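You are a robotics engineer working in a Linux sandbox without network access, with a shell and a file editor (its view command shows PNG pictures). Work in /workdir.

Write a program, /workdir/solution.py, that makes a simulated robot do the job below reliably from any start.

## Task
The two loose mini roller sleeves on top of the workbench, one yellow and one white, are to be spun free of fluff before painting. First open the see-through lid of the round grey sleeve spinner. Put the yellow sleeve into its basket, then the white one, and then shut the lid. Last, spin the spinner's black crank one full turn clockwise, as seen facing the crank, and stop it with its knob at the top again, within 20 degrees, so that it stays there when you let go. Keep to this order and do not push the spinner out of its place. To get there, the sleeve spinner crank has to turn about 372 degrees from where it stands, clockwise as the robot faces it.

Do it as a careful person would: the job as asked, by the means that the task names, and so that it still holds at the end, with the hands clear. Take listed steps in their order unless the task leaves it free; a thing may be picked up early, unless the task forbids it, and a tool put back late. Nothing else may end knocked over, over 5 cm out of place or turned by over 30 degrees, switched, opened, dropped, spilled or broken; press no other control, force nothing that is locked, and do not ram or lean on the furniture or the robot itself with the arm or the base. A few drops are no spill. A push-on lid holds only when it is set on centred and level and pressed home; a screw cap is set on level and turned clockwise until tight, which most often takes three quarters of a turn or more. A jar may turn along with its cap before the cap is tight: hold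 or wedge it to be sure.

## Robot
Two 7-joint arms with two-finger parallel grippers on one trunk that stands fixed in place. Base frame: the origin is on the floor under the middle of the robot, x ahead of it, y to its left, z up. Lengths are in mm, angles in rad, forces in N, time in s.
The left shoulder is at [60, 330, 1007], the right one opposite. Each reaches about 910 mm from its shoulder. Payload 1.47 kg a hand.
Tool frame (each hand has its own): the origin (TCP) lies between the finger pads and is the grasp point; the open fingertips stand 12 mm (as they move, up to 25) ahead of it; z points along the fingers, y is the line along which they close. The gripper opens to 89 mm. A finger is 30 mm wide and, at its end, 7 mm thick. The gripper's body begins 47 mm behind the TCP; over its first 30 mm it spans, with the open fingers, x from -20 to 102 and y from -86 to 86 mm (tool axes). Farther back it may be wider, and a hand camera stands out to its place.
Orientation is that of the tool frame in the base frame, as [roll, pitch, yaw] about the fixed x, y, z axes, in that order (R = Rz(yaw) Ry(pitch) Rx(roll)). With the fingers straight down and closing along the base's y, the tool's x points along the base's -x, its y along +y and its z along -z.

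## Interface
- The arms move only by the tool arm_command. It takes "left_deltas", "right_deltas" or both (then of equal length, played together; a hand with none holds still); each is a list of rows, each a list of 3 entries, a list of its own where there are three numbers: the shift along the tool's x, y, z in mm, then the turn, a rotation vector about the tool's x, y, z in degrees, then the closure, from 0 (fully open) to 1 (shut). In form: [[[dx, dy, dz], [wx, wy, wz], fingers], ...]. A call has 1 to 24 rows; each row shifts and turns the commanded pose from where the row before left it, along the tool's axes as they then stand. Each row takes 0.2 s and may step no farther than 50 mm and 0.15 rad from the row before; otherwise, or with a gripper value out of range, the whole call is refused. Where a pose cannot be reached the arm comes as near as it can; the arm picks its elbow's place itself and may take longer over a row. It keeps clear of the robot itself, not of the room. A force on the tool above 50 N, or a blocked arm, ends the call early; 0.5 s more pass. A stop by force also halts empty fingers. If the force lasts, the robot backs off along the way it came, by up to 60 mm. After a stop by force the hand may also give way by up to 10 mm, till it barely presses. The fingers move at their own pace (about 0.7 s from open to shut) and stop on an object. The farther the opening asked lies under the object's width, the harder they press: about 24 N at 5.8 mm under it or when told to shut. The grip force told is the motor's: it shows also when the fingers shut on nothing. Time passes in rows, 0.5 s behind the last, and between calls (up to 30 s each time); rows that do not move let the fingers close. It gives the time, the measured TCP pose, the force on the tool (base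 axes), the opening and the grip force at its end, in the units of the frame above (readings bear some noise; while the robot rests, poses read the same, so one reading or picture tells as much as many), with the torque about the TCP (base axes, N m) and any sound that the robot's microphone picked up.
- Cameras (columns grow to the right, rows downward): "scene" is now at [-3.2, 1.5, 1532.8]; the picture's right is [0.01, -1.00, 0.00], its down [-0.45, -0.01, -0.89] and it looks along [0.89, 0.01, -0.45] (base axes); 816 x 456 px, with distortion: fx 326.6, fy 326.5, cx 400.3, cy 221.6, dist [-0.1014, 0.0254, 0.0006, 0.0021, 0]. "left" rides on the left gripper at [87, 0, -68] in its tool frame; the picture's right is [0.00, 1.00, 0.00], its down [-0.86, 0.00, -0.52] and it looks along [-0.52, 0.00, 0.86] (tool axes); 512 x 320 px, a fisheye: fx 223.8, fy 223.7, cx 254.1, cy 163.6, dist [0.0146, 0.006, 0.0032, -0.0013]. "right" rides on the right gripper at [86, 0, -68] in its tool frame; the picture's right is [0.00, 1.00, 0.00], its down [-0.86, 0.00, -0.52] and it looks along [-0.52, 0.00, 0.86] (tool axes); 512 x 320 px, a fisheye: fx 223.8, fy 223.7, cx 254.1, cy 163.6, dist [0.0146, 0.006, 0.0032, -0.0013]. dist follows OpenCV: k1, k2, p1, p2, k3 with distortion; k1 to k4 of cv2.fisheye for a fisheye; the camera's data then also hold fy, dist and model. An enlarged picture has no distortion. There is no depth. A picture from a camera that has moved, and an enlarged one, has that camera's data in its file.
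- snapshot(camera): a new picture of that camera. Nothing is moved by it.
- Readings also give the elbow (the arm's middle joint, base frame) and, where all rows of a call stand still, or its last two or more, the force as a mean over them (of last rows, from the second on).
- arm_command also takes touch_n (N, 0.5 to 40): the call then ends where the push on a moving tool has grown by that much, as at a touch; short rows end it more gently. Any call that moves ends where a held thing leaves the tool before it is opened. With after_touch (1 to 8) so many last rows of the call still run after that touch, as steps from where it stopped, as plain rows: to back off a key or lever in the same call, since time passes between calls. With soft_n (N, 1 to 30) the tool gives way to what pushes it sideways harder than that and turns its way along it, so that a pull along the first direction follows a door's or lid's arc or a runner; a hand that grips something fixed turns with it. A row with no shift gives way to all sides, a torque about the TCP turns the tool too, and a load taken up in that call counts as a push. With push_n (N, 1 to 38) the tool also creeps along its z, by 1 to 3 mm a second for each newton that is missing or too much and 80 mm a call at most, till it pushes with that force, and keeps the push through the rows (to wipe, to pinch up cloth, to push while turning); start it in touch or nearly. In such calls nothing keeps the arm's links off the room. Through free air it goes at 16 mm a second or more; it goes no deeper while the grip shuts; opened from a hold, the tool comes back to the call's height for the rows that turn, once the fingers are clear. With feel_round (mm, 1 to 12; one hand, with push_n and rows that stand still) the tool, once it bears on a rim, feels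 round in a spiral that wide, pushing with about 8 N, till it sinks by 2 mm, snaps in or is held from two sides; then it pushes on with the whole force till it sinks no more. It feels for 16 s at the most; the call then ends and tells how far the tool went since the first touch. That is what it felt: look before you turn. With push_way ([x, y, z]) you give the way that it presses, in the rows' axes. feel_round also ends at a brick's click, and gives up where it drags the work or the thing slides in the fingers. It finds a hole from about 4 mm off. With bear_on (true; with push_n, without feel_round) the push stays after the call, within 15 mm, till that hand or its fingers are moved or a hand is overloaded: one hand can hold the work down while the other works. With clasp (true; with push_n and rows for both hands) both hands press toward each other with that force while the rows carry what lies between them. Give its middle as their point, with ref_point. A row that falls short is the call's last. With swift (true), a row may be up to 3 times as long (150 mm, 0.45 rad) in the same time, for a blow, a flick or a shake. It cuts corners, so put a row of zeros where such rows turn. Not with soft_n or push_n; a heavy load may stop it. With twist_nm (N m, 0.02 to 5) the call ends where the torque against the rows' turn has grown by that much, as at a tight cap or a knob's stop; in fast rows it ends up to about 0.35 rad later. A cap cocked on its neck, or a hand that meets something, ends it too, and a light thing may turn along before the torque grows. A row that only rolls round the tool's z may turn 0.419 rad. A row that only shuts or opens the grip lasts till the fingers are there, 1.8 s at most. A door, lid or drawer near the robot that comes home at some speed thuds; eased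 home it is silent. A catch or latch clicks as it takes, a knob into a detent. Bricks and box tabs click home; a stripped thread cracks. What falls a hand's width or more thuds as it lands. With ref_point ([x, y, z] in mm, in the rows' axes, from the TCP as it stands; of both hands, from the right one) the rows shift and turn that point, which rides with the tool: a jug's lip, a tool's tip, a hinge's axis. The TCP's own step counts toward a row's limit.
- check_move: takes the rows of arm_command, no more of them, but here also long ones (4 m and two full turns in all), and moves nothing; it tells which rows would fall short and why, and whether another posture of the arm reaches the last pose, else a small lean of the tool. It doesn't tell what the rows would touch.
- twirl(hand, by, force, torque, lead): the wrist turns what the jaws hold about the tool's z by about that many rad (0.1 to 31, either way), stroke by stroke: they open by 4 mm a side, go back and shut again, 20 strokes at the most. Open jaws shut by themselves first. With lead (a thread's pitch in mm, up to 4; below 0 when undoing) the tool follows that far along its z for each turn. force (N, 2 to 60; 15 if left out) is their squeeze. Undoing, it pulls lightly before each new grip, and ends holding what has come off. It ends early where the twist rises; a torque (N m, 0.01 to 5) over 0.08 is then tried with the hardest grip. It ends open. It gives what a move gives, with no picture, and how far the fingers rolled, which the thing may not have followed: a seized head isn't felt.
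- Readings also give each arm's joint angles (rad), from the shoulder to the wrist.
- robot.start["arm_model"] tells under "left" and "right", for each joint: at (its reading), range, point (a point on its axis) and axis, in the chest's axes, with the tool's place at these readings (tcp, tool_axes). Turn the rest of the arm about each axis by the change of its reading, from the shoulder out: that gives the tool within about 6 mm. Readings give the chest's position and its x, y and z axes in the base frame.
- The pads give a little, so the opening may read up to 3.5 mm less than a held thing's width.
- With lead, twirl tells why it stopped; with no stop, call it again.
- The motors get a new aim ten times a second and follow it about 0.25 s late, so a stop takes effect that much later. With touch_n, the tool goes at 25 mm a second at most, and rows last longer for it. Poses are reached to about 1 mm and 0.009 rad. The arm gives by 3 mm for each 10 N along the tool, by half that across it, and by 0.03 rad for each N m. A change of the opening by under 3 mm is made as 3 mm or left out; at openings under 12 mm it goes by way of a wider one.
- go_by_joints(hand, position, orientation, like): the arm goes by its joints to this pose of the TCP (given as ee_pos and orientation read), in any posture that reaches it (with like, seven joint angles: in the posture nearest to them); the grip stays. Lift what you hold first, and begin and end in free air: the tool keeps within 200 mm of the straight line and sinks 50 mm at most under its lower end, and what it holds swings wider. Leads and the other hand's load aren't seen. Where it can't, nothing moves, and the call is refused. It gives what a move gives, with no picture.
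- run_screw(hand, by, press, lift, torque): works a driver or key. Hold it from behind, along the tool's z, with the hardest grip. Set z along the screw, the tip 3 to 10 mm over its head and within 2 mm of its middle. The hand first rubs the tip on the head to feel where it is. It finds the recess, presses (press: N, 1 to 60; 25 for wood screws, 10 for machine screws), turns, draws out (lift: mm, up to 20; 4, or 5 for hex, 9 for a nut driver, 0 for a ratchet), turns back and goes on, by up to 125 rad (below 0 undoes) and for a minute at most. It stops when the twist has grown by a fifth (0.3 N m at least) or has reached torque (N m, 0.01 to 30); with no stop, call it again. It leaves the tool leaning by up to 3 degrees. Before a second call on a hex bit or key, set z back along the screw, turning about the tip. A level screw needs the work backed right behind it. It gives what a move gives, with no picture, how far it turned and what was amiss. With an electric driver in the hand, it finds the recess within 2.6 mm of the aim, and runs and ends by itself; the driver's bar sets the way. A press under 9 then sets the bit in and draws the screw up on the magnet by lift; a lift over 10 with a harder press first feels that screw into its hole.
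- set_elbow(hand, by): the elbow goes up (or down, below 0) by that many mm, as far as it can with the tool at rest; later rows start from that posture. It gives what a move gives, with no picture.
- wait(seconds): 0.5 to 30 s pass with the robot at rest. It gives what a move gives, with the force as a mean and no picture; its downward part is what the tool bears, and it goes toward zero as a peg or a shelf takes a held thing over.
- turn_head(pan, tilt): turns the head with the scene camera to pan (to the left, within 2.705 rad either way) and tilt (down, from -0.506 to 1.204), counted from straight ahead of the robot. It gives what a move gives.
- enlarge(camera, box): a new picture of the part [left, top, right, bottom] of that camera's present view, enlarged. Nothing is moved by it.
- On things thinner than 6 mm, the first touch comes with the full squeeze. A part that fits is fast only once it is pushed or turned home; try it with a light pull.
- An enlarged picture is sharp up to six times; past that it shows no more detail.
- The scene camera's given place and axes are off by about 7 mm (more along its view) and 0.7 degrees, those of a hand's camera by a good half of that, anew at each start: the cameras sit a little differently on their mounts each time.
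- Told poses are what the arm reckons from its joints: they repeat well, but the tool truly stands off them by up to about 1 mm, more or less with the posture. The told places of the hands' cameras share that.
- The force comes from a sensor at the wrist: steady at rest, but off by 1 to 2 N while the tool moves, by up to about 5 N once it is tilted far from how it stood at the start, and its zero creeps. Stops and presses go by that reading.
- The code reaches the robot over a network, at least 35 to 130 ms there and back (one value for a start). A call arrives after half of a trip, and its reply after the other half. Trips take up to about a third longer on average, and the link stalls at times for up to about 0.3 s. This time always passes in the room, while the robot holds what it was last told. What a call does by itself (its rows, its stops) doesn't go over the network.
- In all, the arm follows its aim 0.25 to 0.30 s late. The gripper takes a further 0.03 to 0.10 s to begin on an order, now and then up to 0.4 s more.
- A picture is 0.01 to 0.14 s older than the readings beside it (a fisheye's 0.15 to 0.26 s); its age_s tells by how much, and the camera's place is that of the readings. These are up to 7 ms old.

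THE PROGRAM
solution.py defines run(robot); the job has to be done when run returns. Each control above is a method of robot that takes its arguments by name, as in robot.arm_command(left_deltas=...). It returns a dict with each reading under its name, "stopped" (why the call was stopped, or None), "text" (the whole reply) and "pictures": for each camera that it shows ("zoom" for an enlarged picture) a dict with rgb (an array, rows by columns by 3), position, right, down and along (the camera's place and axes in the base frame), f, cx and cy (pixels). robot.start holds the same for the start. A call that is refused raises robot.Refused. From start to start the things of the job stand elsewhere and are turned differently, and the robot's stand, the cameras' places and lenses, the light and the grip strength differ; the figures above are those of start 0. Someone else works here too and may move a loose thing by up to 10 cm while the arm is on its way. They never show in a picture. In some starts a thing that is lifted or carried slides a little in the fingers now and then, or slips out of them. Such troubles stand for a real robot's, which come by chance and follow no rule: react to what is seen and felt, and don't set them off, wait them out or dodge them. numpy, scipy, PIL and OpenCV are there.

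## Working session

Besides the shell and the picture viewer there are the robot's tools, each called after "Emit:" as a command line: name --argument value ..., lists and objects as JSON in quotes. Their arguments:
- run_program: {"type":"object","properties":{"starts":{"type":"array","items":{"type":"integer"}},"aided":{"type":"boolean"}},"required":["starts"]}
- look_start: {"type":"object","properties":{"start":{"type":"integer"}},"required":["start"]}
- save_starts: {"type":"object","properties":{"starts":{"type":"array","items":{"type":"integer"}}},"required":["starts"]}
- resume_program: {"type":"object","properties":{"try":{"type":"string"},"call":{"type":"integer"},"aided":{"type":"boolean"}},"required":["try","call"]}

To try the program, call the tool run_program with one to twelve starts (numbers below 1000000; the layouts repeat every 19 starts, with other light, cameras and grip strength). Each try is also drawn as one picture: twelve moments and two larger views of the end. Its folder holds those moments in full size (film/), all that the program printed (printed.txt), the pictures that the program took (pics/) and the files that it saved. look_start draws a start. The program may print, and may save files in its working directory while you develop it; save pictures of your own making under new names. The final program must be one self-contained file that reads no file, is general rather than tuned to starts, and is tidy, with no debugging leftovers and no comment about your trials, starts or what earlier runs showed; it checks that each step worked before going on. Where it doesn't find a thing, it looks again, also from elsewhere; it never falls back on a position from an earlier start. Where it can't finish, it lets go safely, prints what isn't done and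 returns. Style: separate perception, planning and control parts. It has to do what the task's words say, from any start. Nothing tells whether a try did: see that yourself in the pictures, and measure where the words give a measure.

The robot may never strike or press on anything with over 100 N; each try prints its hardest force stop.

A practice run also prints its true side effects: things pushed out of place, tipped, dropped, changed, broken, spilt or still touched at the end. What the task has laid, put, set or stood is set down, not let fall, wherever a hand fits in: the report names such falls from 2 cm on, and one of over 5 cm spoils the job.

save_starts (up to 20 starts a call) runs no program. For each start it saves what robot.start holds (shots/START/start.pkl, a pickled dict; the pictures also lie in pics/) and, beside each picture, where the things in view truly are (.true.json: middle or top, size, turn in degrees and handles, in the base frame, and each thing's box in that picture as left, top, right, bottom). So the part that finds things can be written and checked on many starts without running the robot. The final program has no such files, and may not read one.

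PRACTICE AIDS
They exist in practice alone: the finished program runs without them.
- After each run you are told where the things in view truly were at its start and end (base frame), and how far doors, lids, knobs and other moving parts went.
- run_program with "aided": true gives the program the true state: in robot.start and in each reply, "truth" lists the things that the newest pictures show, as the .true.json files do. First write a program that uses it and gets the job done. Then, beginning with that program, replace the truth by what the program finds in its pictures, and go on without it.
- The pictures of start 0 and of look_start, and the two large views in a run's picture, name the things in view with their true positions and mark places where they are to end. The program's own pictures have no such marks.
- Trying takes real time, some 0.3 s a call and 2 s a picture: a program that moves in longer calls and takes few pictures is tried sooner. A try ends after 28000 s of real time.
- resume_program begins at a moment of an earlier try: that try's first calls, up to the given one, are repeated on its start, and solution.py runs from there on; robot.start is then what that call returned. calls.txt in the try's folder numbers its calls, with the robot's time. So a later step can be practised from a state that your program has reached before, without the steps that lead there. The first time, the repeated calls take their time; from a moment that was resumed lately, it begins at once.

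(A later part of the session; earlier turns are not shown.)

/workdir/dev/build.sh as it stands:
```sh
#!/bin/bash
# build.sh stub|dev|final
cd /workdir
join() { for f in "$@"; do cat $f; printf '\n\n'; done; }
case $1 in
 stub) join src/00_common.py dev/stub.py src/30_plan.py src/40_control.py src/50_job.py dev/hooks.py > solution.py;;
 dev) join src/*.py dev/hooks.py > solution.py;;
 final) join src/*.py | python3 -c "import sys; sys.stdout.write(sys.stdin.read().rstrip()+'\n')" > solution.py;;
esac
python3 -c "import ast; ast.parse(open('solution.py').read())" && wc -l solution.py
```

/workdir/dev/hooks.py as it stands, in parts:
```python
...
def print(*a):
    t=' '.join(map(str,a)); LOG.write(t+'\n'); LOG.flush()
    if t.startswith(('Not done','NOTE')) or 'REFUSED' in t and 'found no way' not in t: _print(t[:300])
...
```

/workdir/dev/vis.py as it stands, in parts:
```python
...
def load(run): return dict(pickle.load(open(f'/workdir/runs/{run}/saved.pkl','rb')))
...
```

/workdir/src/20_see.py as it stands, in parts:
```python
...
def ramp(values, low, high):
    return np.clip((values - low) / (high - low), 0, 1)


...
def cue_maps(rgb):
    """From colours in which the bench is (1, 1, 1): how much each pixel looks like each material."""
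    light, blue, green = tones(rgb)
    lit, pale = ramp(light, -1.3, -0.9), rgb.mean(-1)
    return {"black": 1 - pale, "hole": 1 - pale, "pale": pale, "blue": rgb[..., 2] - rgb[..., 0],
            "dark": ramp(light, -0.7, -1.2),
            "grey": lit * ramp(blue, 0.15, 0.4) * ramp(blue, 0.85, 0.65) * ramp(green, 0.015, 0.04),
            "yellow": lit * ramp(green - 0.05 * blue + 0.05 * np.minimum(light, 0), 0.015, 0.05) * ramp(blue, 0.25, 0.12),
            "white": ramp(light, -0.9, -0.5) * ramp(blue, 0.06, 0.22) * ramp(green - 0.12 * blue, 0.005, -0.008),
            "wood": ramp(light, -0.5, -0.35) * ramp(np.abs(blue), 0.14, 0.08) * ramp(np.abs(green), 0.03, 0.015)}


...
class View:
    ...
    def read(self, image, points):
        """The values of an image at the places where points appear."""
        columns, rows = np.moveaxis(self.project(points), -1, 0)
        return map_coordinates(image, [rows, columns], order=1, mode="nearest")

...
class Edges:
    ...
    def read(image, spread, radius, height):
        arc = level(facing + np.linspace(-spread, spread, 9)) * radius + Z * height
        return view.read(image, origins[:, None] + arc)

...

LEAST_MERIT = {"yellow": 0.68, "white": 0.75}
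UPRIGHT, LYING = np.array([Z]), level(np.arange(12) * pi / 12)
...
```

```bash
cd /workdir && awk 'length>120 {print FILENAME": "FNR": "length}' src/*.py; cat dev/f5.py; ls; ls shots | wc -l
```

```text
src/20_see.py: 40: 122
# merits of true and false sleeves at raised exposures:  f5.py old|new
exec(open('/workdir/dev/replay.py').read())
if sys.argv[1]=='old': exec(open('/workdir/dev/src_027/20_see.py').read())
from multiprocessing import Pool
G=pickle.load(open('/workdir/dev/fits2.pkl','rb'))
def label(o):
    if o['now']>1.25 or (o['aided'] and o['d']<12): return 'true'
    if o['aided'] and 110<o['d']<999 and o['now']>0.65: return 'false'
rng=np.random.default_rng(0)
G=[o for o in G if label(o) and (o['now']<1.35 or rng.uniform()<0.25)]
LEVELS=[None]+[int(a) for a in sys.argv[2:]]
def job(run):
    R,sp,mk=run_views(run); byn={r.n:r for r in R}; out=[]
    _,_,M,C=pickle.load(open(f'/workdir/runs/{run}/calib.pkl','rb'))
    for o in G:
        if o['run']!=run: continue
        r=byn[o['n']]; res=[]
        for lv in LEVELS:
            b=C[r.cam]-10; k=max(lv/b[0],1) if lv else 1; p=r.pic
            p['rgb']=np.clip(p['rgb']*k,0,255).round().astype(np.uint8)
            v=View.of(r.cam,p,() if r.cam=='scene' else hand_solids(arm_pose(r))).remounted(M[r.cam]).balanced(np.minimum(b*k,255)+10)
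            s,m=fit_sleeve(v,o['cue'],Sleeve(o['c']+[2,-2,0],o['a']),screens_of(sp)); res.append((m,np.linalg.norm(s.centre-o['c'])))
        out.append(dict(o,res=np.array(res),label=label(o)))
    return out
with Pool(2) as p: H=sum(p.map(job,sorted({o['run'] for o in G}),1),[])
pickle.dump(H,open(f'/workdir/dev/fits_{sys.argv[1]}.pkl','wb'))
B=[-9,.6,.7,.8,.9,1,1.1,1.2,1.4,9]; print(B)
for cue in COLOURS:
  for lab in('true','false'):
    for kind in (('standing_sleeve','sleeve_on_bench','sleeve_ahead') if lab=='true' else ('',)):
      m=np.array([o['res'] for o in H if o['cue']==cue and kind in o['who'] and o['label']==lab])
      print(f'{cue:6s} {lab:5s} {kind:15s}',*[' '.join('%2d'%c for c in np.histogram(m[:,i,0],B)[0])+' |' for i in range(len(LEVELS))])
dev
pics
runs
shots
solution.py
src
start0
19
```

```bash
cd /workdir && sed -n 150,310p src/20_see.py; cat dev/hooks.py
```

```text
def hand_solids(pose, load=None):
    """The fingers, their links and their load, which hide things from their hand's camera."""
    tip, gap = fingertip_reach(pose.opening), pose.opening / 2
    finger = block([-16, gap - 1, tip - 45], [16, gap + 12, tip + 1])
    link = np.r_[block([-16, gap, tip - 45], [16, gap + 18, tip - 32]), block([-16, 5, -60], [16, 65, -50])]
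    bodies = [block([-25, -70, -130], [25, 70, -45]), finger, link, finger * [1, -1, 1], link * [1, -1, 1]]
    if load:
        bodies.append(rod(load.centre, load.axis, SLEEVE_RADIUS + 5, SLEEVE_HALF + 10))
    return tuple(Solid(pose.place + body @ pose.axes.T) for body in bodies)


def trace(view, corners):
    """Points along the outline of a convex body, as blends of its corners, and the outward way at each."""
    offsets = corners - view.place
    sight = axes_from(offsets.mean(0), view.axes[:, 0])
    flat = offsets @ sight
    flat = flat[:, :2] / np.maximum(flat[:, 2:], 1)
    loop = cv2.convexHull(np.float32(flat), returnPoints=False)[:, 0]
    ends = np.r_[loop, loop[0]]
    lengths = np.r_[0, np.cumsum(np.linalg.norm(np.diff(flat[ends], axis=0), axis=1))]
    count = int(np.clip(lengths[-1] * np.linalg.norm(offsets.mean(0)) / 5, 20, 120))
    side, share = np.divmod(np.interp((np.arange(count) + 0.5) / count * lengths[-1], lengths, range(len(ends))), 1)
    first, second = (np.eye(len(corners))[ends[side.astype(int) + step]] for step in (0, 1))
    outward = unit(np.cross(second @ offsets, first @ offsets))
    return first + share[:, None] * (second - first), outward


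def contrast(view, corners, cue, margin=3.0):
    """How much greater a cue is just inside an outline than just outside it."""
    blend, outward = trace(view, corners)
    points = blend @ corners
    inside, outside = (view.read(view.cues[cue], points + outward * way) for way in (-margin, margin))
    return np.mean((inside - outside) * view.sees(points))


class Edges:
    """The edges in a picture that lie along the visible outline of one solid among others."""

    def __init__(self, view, solid, solids, reach):
        blend, outward = trace(view, solid.corners)
        points = blend @ solid.corners
        clear = view.shows(points - reach * outward) & view.shows(points + reach * outward)
        for other in solids:
            if other is not solid and not other.hollow:
                entry = np.minimum(*(other.entry(view.place, points + outward * way) for way in (0, 1.5)))
                clear &= np.isinf(entry) if solid.cue == "blue" else entry > 1
        for blinker in view.blinkers:
            clear &= np.isinf(np.minimum(*(blinker.entry(view.place, points + outward * way) for way in (-2, 2))))
        self.blend, self.outward, points = blend[clear], outward[clear], points[clear]
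        self.grain = np.hypot(0.4, 0.5 * view.pixel_size(points))
        self.offsets, self.found = self.search(view, solid.cue, points, reach)
        rays = points + self.outward * self.offsets[:, None] - view.place
        self.normals = unit(np.cross(rays, np.cross(self.outward, rays))) @ view.axes

    def search(self, view, cue, points, reach):
        """How far outward the most likely edge lies from each point, and where there is one."""
        steps = np.linspace(-reach, reach, 41)
        probes = points[:, None] + self.outward[:, None] * steps[:, None]
        span = (self.outward * np.maximum(2.5 * self.grain, reach / 12)[:, None])[:, None]
        fall = view.read(view.cues[cue], probes - span) - view.read(view.cues[cue], probes + span)
        best = np.argmax(np.minimum(fall, 3 * LEAST_STEP[cue] + 0.2 * fall) * np.exp(-(steps / reach) ** 2), axis=1)
        peak = fall[np.arange(len(best)), best]
        near = np.abs(steps - steps[best, None]) <= np.maximum(3 * self.grain, reach / 10)[:, None]
        weights = near * np.maximum(fall - 0.6 * peak[:, None], 1e-9)
        return weights @ steps / weights.sum(1), peak > LEAST_STEP[cue]

    def misses(self, view, solid):
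        """By how far the outline of the solid misses these edges, should it or the camera be placed otherwise."""
        return np.einsum("nk,nk->n", (self.blend @ solid.corners - view.place) @ view.axes, self.normals)

    def hits(self):
        return self.found & (np.abs(self.offsets) < 1.2 + 1.5 * self.grain)


def fit_outlines(picture_it, spread, reaches):
    """The changes, each about as great as its spread or less, that lay outlines on the edges in pictures.

    picture_it gives the views and the solids for a set of changes. With the changes come the solids' names,
    each with a flag for each visible point of its outline that tells whether an edge lies there, for each view.
    """
    change = np.zeros(len(spread))
    for reach in (*reaches, None):
        views, solids = picture_it(change * spread)
        edges = {(v, s): Edges(view, solid, solids, reach or reaches[-1])
                 for (v, view), (s, solid) in product(enumerate(views), enumerate(solids)) if solid.cue}
        if reach is None:
            return change * spread, [{solid.name: edges[v, s].hits() for s, solid in enumerate(solids) if solid.cue}
                                     for v in range(len(views))]

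        def misses(trial):
            views, solids = picture_it(trial * spread)
            return np.concatenate([e.misses(views[v], solids[s]) for (v, s), e in edges.items()])

        miss = misses(change)
        slopes = np.transpose([(misses(change + 1e-3 * way) - miss) * 1e3 for way in np.eye(len(change))])
        trust = np.concatenate([e.found / (3 * e.grain) ** 2 for e in edges.values()])
        step = 0 * change
        for scale in np.geomspace(reach, max(reach / 8, 0.8), 6):
            weighted = slopes.T * trust / (1 + ((miss + slopes @ step) / scale) ** 2) ** 2
            step = -np.linalg.solve(weighted @ slopes + np.eye(len(change)), weighted @ miss + change)
        change = change + step


# ======================================================================================================
# Perception: the spinner
# ======================================================================================================

def build_spinner_parts():
    """The parts that stand still, in the spinner's frame. The drum's mouth is made of staves to leave it open."""
    def disc(radius, low, high, sides=72):
        return rod(Z * (low + high) / 2, Z, radius, (high - low) / 2, sides)

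    parts = [Solid(block(BASE_LOW, BASE_HIGH, BASE_ROUNDING), "base", "blue"),
             Solid(block(HINGE_LOW, HINGE_HIGH), "hinge", "blue"),
             Solid(disc(BAND_RADIUS, BAND_LOW, BAND_HIGH), "band", "black", hollow=True),
             Solid(disc(BASKET_RADIUS, BASKET_TOP - 1, BASKET_TOP), "basket", "pale", hollow=True),
             Solid(disc(DRUM_RADIUS + 2, BASE_HIGH[2], BASKET_TOP - 5, 24), "drum")]
    for heading in np.arange(12) * pi / 6:
        stave = [level(heading + way) * radius + Z * height for way, radius, height
                 in product((-pi / 12, 0, pi / 12), (DRUM_INSIDE, DRUM_RADIUS + 3), (BASKET_TOP - 5, LID_TOP))]
        parts.append(Solid(np.array(stave), "drum"))
    return parts


SPINNER_PARTS = build_spinner_parts()


def knob_corners(spinner):
    middle, half = knob_place(spinner.crank, (KNOB_ROOT + KNOB_END) / 2), (KNOB_ROOT - KNOB_END) / 2
    return spinner.to_base(np.r_[rod(middle, X, KNOB_RADIUS, half - KNOB_BEVEL),
                                 rod(middle, X, KNOB_RADIUS - KNOB_BEVEL, half)])


def tab_corners(spinner):
    return spinner.to_base(swing_with_lid(block(TAB_LOW, TAB_HIGH), spinner.lid))


def spinner_solids(spinner):
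    return [Solid(knob_corners(spinner), "knob", "black"), Solid(tab_corners(spinner), "tab", "blue"),
            *(replace(part, corners=spinner.to_base(part.corners)) for part in SPINNER_PARTS)]


def screens_of(spinner):
    """The spinner's solids, where they only hide other things."""
    return [replace(solid, cue=None) for solid in spinner_solids(spinner)]


def stands_apart(a, b, distance):
    return np.linalg.norm(a.origin - b.origin) > distance or abs(wrap(a.yaw - b.yaw) * KNOB_END) > distance


def changed_spinner(spinner, change):
    return Spinner(spinner.origin + change[:3], *np.add([spinner.yaw, spinner.crank, spinner.lid], change[3:6]))


def grid(middle, reach, step):
    """Level points, a step apart, within some reach of a point."""
    offsets = np.array(list(product(np.arange(-reach, reach + 1, step), repeat=2)))
    return middle + np.pad(offsets[np.hypot(*offsets.T) <= reach], ((0, 0), (0, 1)))


# ---------------- development hooks
import json, time, sys
np.set_printoptions(precision=2, suppress=True, linewidth=200)
def brief(truth):
    out=[]
    for t in truth or []:
        n=t['name'].split()[-1]
        if n=='sleeve': out.append(f"sl{[round(v) for v in t['centre']]}t{t.get('tilt')}")
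        elif n=='spinner': out.append(f"sp{[round(v) for v in t['centre']]}y{t.get('yaw')}")
        elif n in('lid','crank'): out.append(f"{n}{t['now']}")
    return ' '.join(out)
import builtins
LOG=open('log.txt','w'); _print=builtins.print
def print(*a):
    t=' '.join(map(str,a)); LOG.write(t+'\n'); LOG.flush()
    if t.startswith(('Not done','NOTE')) or 'REFUSED' in t and 'found no way' not in t: _print(t[:300])
class Proxy:
    def __init__(s, robot):
        s.r=robot; s.start=robot.start; s.Refused=robot.Refused; s.n=0; s.truth=robot.start.get('truth'); s.last=robot.start; s.log=[]; s.t0=time.process_time()
    def __getattr__(s, name):
        def call(**kw):
            f=sys._getframe(1); who=[]
            while f and len(who)<6:
                who.append(f.f_code.co_name); f=f.f_back
            who='<'.join(w for w in who if w not in('<lambda>','run','_run','<module>'))
            s.n+=1
            try: o=getattr(s.r,name)(**kw)
            except s.Refused as e:
                print(s.n,name,who,'REFUSED',e); raise
            if o.get('truth') is not None: s.truth=o['truth']
            if 'left_ee_pos' in o: s.last=o
            side=kw.get('hand') or ('left' if 'left_deltas' in kw else 'right' if 'right_deltas' in kw else None)
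            line=f"{s.n} t={o.get('t')} cpu={time.process_time()-s.t0:.0f} {name} {who}"
            if name=='check_move': line+=' '+o['text'][:300].replace('\n',' ')
            elif side:
                line+=f" {side[0]} p={o[side+'_ee_pos']} F={o[side+'_contact_force']} w={o[side+'_grip_width']} q={np.array(o[side+'_joint angles'])}"
                if name=='go_by_joints': line+=f" dq={np.abs(np.array(o[side+'_joint angles'])-kw['like']).max():.2f}"
            if o.get('stopped'): line+=' STOPPED '+o['stopped']
            for k in o:
                if 'sound' in k and o[k]: line+=f' SOUND {o[k]}'
            if name in('snapshot','enlarge'):
                line+=' '+brief(o.get('truth'))
                s.log.append(dict(n=s.n,call=name,who=who,kw={k:(v if isinstance(v,str) else list(map(float,v))) for k,v in kw.items()},truth=o.get('truth'),
                    state={k:v for k,v in s.last.items() if k.startswith(('left','right','head'))}))
                json.dump(s.log,open('log.json','w'),default=lambda a:np.asarray(a).tolist())
            LOG.write(line+'\n'); LOG.flush()
            if 'STOPPED' in line and 'as much as was asked' not in line or 'SOUND' in line: _print(line.split(' q=')[0][:150],line.split('STOPPED')[-1][:75] if 'STOPPED' in line else line.split('SOUND')[-1])
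            return o
        return call
_run=run
_gts=Job.go_to_start
def gts(self,plan):
    d=plan.detail
    if isinstance(d,Drop): d=(d.foot.round(),np.degrees(d[1:4]).round(),round(d.short))
    elif isinstance(d,(Fork,np.ndarray)): d=np.degrees(d).round()
    elif isinstance(d,Grasp): d=(round(np.degrees(d.tilt)),d.ahead,d.opening,d.sleeve.centre,d.sleeve.axis)
    print('PLAN',plan.side,round(plan.cost,2),d,plan.joints[0],plan.joints[-2] if len(plan.joints)>1 else '')
    a=_gts(self,plan)
    print('ARRIVED dq=%.2f balls=%.0f'%(np.abs(a.joints-plan.joints[0]).max(),np.linalg.norm(a.chain.balls(a.joints)-a.chain.balls(plan.joints[0]),axis=2).max()))
    return a
Job.go_to_start=gts
_fs=fit_sleeve
def fit_sleeve(view,cue,sleeve,screens):
    r=_fs(view,cue,sleeve,screens); print('   FIT',view.camera,cue,r[0].centre,r[0].axis,round(float(r[1]),2)); return r
_fb=find_in_basket
def find_in_basket(view,cue,floor):
    r=_fb(view,cue,floor); print('   BASKET',view.camera,cue,r[0].centre,r[0].axis,round(float(r[1]),2)); return r
def logged(cls,name,show=lambda r:r):
    f=getattr(cls,name)
    def g(self,*a,**k):
        try: r=f(self,*a,**k)
        except Trouble as e:
            print('NOTE trouble in',name,e) if 'held thing' not in str(e) else 0; raise
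        print('  =',name,[x for x in a if isinstance(x,str)],show(r))
        if name in('spinner_in_place','sleeve_ahead','sleeve_in_basket','stand','pick') and not r: print('NOTE',name,[x for x in a if isinstance(x,str)],r)
        if name=='search': print('NOTE search',a)
        return r
    setattr(cls,name,g)
for n in 'find_spinner calibrate track_spinner spinner_in_place standing_sleeve sleeve_on_bench sleeve_in_basket sleeve_ahead'.split(): logged(Eyes,n)
for n in 'survey swing_lid put_in turn_crank search stand'.split(): logged(Job,n)
logged(Job,'pick',lambda r:r and r.side)
def run(robot):
    p=Proxy(robot)
    _run(p)
    print('NOTE calls',p.n,'t',p.last.get('t'),'cpu %.0f'%(time.process_time()-p.t0))
```

```bash
cd /workdir && time python3 dev/f5.py new 2>&1 | tail -12; python3 - <<'E'
import pickle, numpy as np
H=pickle.load(open('/workdir/dev/fits_new.pkl','rb'))
for o in H:
    if o['cue']=='white' and ((o['label']=='false' and o['res'][0,0]>0.75) or (o['label']=='true' and o['res'][0,0]<1.08 and 'ahead' not in o['who'])):
        print(o['label'],o['run'],o['n'],o['who'][:40],o['res'][0].round(2),round(o['now'],2))
E
```

```text
[-9, 0.6, 0.7, 0.8, 0.9, 1, 1.1, 1.2, 1.4, 9]
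yellow true  standing_sleeve  1  0  0  0  0  0  0  0 17 |
yellow true  sleeve_on_bench  0  0  0  0  0  1 10 32 12 |
yellow true  sleeve_ahead     0  0  0  0  1  0  2  3 45 |
yellow false                  8  0  1  3  0  0  0  0  0 |
white  true  standing_sleeve  0  0  0  0  0  0  1 20  7 |
white  true  sleeve_on_bench  0  0  0  0  0  0  8  5  0 |
white  true  sleeve_ahead     1  0  0  1  2  2  1  4 42 |
white  false                 23 30 20 11  0  0  0  0  0 |
true 020_start17 173 enlarge<sleeve_in_basket<g<note_in_baske [0.61 2.83] 0.65
true 020_start21 181 enlarge<sleeve_in_basket<g<note_in_baske [0.56 2.83] 0.67
true 022_start12 186 enlarge<sleeve_in_basket<g<nib<put_in<g [0.5  2.83] 0.08
true 022_start12 194 enlarge<sleeve_in_basket<g<nib<put_in<g [0.42 2.83] 0.4
true 022_start12 206 enlarge<sleeve_in_basket<g<nib<put_in<g [0.5  2.83] 0.58
true 022_start4 218 enlarge<sleeve_in_basket<g<nib<put_in<g [0.27 2.83] 0.35
true 022_start4 237 enlarge<sleeve_in_basket<g<nib<put_in<g [0.32 2.83] 0.37
true 022_start6 187 enlarge<sleeve_in_basket<g<nib<put_in<g [0.61 2.83] 0.64
true 022_start6 194 enlarge<sleeve_in_basket<g<nib<put_in<g [0.43 2.83] 0.42
true 022_start6 206 enlarge<sleeve_in_basket<g<nib<put_in<g [0.49 2.83] 0.54
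false 025_start3 308 enlarge<best_sleeve<sleeve_on_bench<g<se [0.77 0.06] 0.82
false 025_start3 777 enlarge<best_sleeve<sleeve_on_bench<g<se [0.77 0.03] 0.86
false 025_start3 788 enlarge<best_sleeve<sleeve_on_bench<g<se [0.84 0.72] 0.9
false 025_start3 828 enlarge<best_sleeve<sleeve_on_bench<g<se [0.84 1.55] 0.77
false 026_start13 378 enlarge<best_sleeve<sleeve_on_bench<g<se [0.85 1.56] 0.9
false 026_start13 509 enlarge<best_sleeve<sleeve_on_bench<g<se [0.75 0.41] 0.88
false 026_start13 731 enlarge<best_sleeve<sleeve_on_bench<g<se [0.81 2.02] 0.82
false 026_start13 733 enlarge<best_sleeve<sleeve_on_bench<g<se [0.82 1.63] 0.88
false 026_start13 864 enlarge<best_sleeve<sleeve_on_bench<g<se [ 0.8  10.29] 0.86
false 026_start7 249 enlarge<best_sleeve<sleeve_on_bench<g<se [0.79 0.86] 0.84
false 026_start7 274 enlarge<best_sleeve<sleeve_on_bench<g<se [ 0.76 24.92] 0.73
false 026_start7 337 enlarge<best_sleeve<sleeve_on_bench<g<se [0.85 5.56] 1.01
false 026_start7 393 enlarge<best_sleeve<sleeve_on_bench<g<se [0.78 0.46] 0.66
false 026_start7 507 enlarge<best_sleeve<sleeve_on_bench<g<se [0.8  0.16] 0.86
false 026_start7 508 enlarge<best_sleeve<sleeve_on_bench<g<se [0.81 1.51] 0.82
false 026_start7 522 enlarge<best_sleeve<sleeve_on_bench<g<se [0.77 0.34] 0.82
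false 026_start7 640 enlarge<best_sleeve<sleeve_on_bench<g<se [0.77 0.57] 0.83
false 026_start7 694 enlarge<best_sleeve<sleeve_on_bench<g<se [0.8  0.69] 0.93
false 026_start7 729 enlarge<best_sleeve<sleeve_on_bench<g<se [ 0.87 14.88] 0.92
false 026_start7 967 enlarge<best_sleeve<sleeve_on_bench<g<se [0.87 0.76] 0.96
false 026_start7 1012 enlarge<best_sleeve<sleeve_on_bench<g<se [0.79 1.24] 0.9
real	0m14.069s
user	0m23.754s
sys	0m1.106s
```

```bash
cd /workdir && python3 dev/f5.py new 225 245 265 >/dev/null; python3 - <<'E'
import pickle, numpy as np
H=pickle.load(open('/workdir/dev/fits_new.pkl','rb'))
for cue in ('white','yellow'):
  m=np.array([o['res'][:,0] for o in H if o['cue']==cue and o['label']=='false'])
  print(cue,'false top', np.sort(m,0)[-5:].T.round(2))
  m=np.array([o['res'][:,0] for o in H if o['cue']==cue and o['label']=='true' and ('standing' in o['who'] or 'on_bench' in o['who'])])
  print(cue,'true low', np.sort(m,0)[:5].T.round(2))
E
grep -h "FIT scene white" runs/029_*/log.txt | awk '{print $NF}' | sort -n | tr '\n' ' '
```

```text
white false top [[0.84 0.85 0.85 0.87 0.87]
 [0.85 0.85 0.85 0.87 0.87]
 [0.84 0.85 0.85 0.87 0.87]
 [0.83 0.84 0.84 0.85 0.87]]
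white true low [[1.12 1.12 1.14 1.16 1.16]
 [1.12 1.13 1.13 1.16 1.17]
 [1.13 1.14 1.14 1.15 1.17]
 [1.15 1.15 1.17 1.17 1.18]]
yellow false top [[0.34 0.74 0.83 0.86 0.88]
 [0.48 0.71 0.74 0.84 0.88]
 [0.42 0.75 0.79 0.83 0.89]
 [0.36 0.65 0.83 0.89 0.9 ]]
yellow true low [[0.06 1.09 1.11 1.12 1.13]
 [0.06 1.08 1.09 1.11 1.11]
 [0.06 1.07 1.08 1.09 1.12]
 [0.65 0.91 0.91 0.96 1.01]]
0.1 0.11 0.36 0.59 0.59 0.59 0.59 0.64 0.65 0.97 0.97 0.98 0.99 0.99 1.1 1.29 1.3 1.3 1.3 1.31 1.31 1.31 1.31 1.32 1.32 1.33 1.33 1.34 1.34 1.34 1.34 1.35 1.35 1.35 1.36 1.36 1.36 1.36 1.36 1.36 1.37 1.37 1.37 1.37 1.37 1.37 1.38 1.38 1.4 1.41 1.41 1.41 1.42 1.42 1.42 1.42 1.42 1.43 1.44 1.44 1.45 1.45 
```

```bash
cd /workdir && python3 - <<'E'
p='src/20_see.py'; s=open(p).read()
old='''    lit, pale = ramp(light, -1.3, -0.9), rgb.mean(-1)
'''
new='''    lit, pale, shade = ramp(light, -1.3, -0.9), rgb.mean(-1), np.maximum(-light, 0)
'''
assert old in s; s=s.replace(old,new)
old='''ramp(green - 0.05 * blue + 0.05 * np.minimum(light, 0), 0.015, 0.05)'''
new='''ramp(green - 0.05 * (blue + shade), 0.015, 0.05)'''
assert old in s; s=s.replace(old,new)
old='''"white": 0.75}'''; assert old in s; s=s.replace(old,'"white": 0.71}')
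open(p,'w').write(s)
E
awk 'length>120 {print FILENAME": "FNR": "length}' src/*.py
dev/build.sh final
python3 - <<'E'
import ast,re,collections
src=open('/workdir/solution.py').read(); t=ast.parse(src)
defs=set()
for n in ast.walk(t):
    if isinstance(n,(ast.FunctionDef,ast.ClassDef)): defs.add(n.name)
    elif isinstance(n,ast.Name) and isinstance(n.ctx,ast.Store): defs.add(n.id)
    elif isinstance(n,ast.alias): defs.add(n.asname or n.name)
    elif isinstance(n,ast.arg): defs.add(n.arg)
    elif isinstance(n,ast.Attribute) and isinstance(n.ctx,ast.Store): defs.add(n.attr)
c=collections.Counter(re.findall(r'[A-Za-z_]\w*',src))
print('used once:',sorted(d for d in defs if c[d]<2))
# undefined globals
import symtable,builtins
top=symtable.symtable(src,'s','exec'); g={s.get_name() for s in top.get_symbols() if s.is_assigned() or s.is_imported() or s.is_namespace()}
def walk(tb):
    for s in tb.get_symbols():
        if s.is_global() and s.is_referenced() and s.get_name() not in g and not hasattr(builtins,s.get_name()): print('undefined',s.get_name(),tb.get_name())
    for ch in tb.get_children(): walk(ch)
walk(top)
print([m.start() for m in re.finditer(r'\n{4,}',src)], re.findall(r'open\(|truth|print\(|pickle|json',src))
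E
grep -n -B3 -A5 "^# =====" solution.py | grep -n "^[0-9]*-$" | wc -l; grep -n "#" solution.py | grep -v "=====" 
```

```text
1919 solution.py
used once: []
[5346] ['print(', 'print(']
45
84:# Shapes of the things
86:# The spinner's own frame lies on the bench under the basket's axis. Seen facing the crank, its x points
87:# away and its y to the left. The crank's angle counts clockwise from the top.
168:# Perception: pictures
171:DARKEST, BRIGHTEST = 10, 265  # a picture's values are raised, so that those of black have a logarithm
280:# Perception: laying the outlines of solids on a picture
422:# Perception: the spinner
558:# Perception: the sleeves
656:# Perception: the robot's eyes
675:        self.bench_colours = {}  # in enlarged pictures, whose exposure is steady
684:        self.robot.wait(seconds=0.5)  # pictures lag behind the motion
792:# Planning: room to move in
876:# Planning: postures of an arm
885:PARKED = np.array([0.35, -1.0, -0.55, 1.45, -0.5, 2.4, -1.2])  # out to the side, clear of the scene camera's view
982:        self.tried = []  # where the paths that were tried for the present step end
1059:# Planning: ways through free air
1063:CARRYING_LINE = -50.0  # in the spinner's frame
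1180:# Planning: paths of the tool
1345:    lift = Z * 60 - level(bearing) * np.interp(distance, [650, 750], [0, 25])  # at arm's length it comes nearer, too
1468:# Control
1483:        self.load = None  # the held sleeve, in the tool frame
1578:# The job
1597:        self.on_bench, self.in_basket = {}, {}  # sleeves by colour; those in the basket in the spinner's frame
1598:        self.handled = set()  # the colours that a hand has gone for
1633:    # ---- getting about
1668:    # ---- looking
1734:    # ---- the lid
1762:    # ---- the sleeves
1844:            elif grasp.sleeve.upright:  # one that lies shows only its shaded end here, so the look from above holds
1876:    # ---- the crank
```

```bash
cd /workdir && python3 - <<'E'
p='src/00_common.py'; s=open(p).read().rstrip()+'\n'; open(p,'w').write(s)
E
dev/build.sh final; python3 -c "
import re; s=open('/workdir/solution.py').read(); print([m.start() for m in re.finditer(r'\n{4,}',s)])"; sed -n 158,172p solution.py; md5sum solution.py; cp solution.py dev/final_030.py.txt
```

```text
1917 solution.py
[]
    def into(self, origin, axes):
        return Sleeve((self.centre - origin) @ axes, self.axis @ axes)


Waypoint = namedtuple("Waypoint", "place axes opening")


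# ======================================================================================================
# Perception: pictures
# ======================================================================================================

DARKEST, BRIGHTEST = 10, 265  # a picture's values are raised, so that those of black have a logarithm


def ramp(values, low, high):
000f4226da30a2504d89bd833ce5453b  solution.py
```

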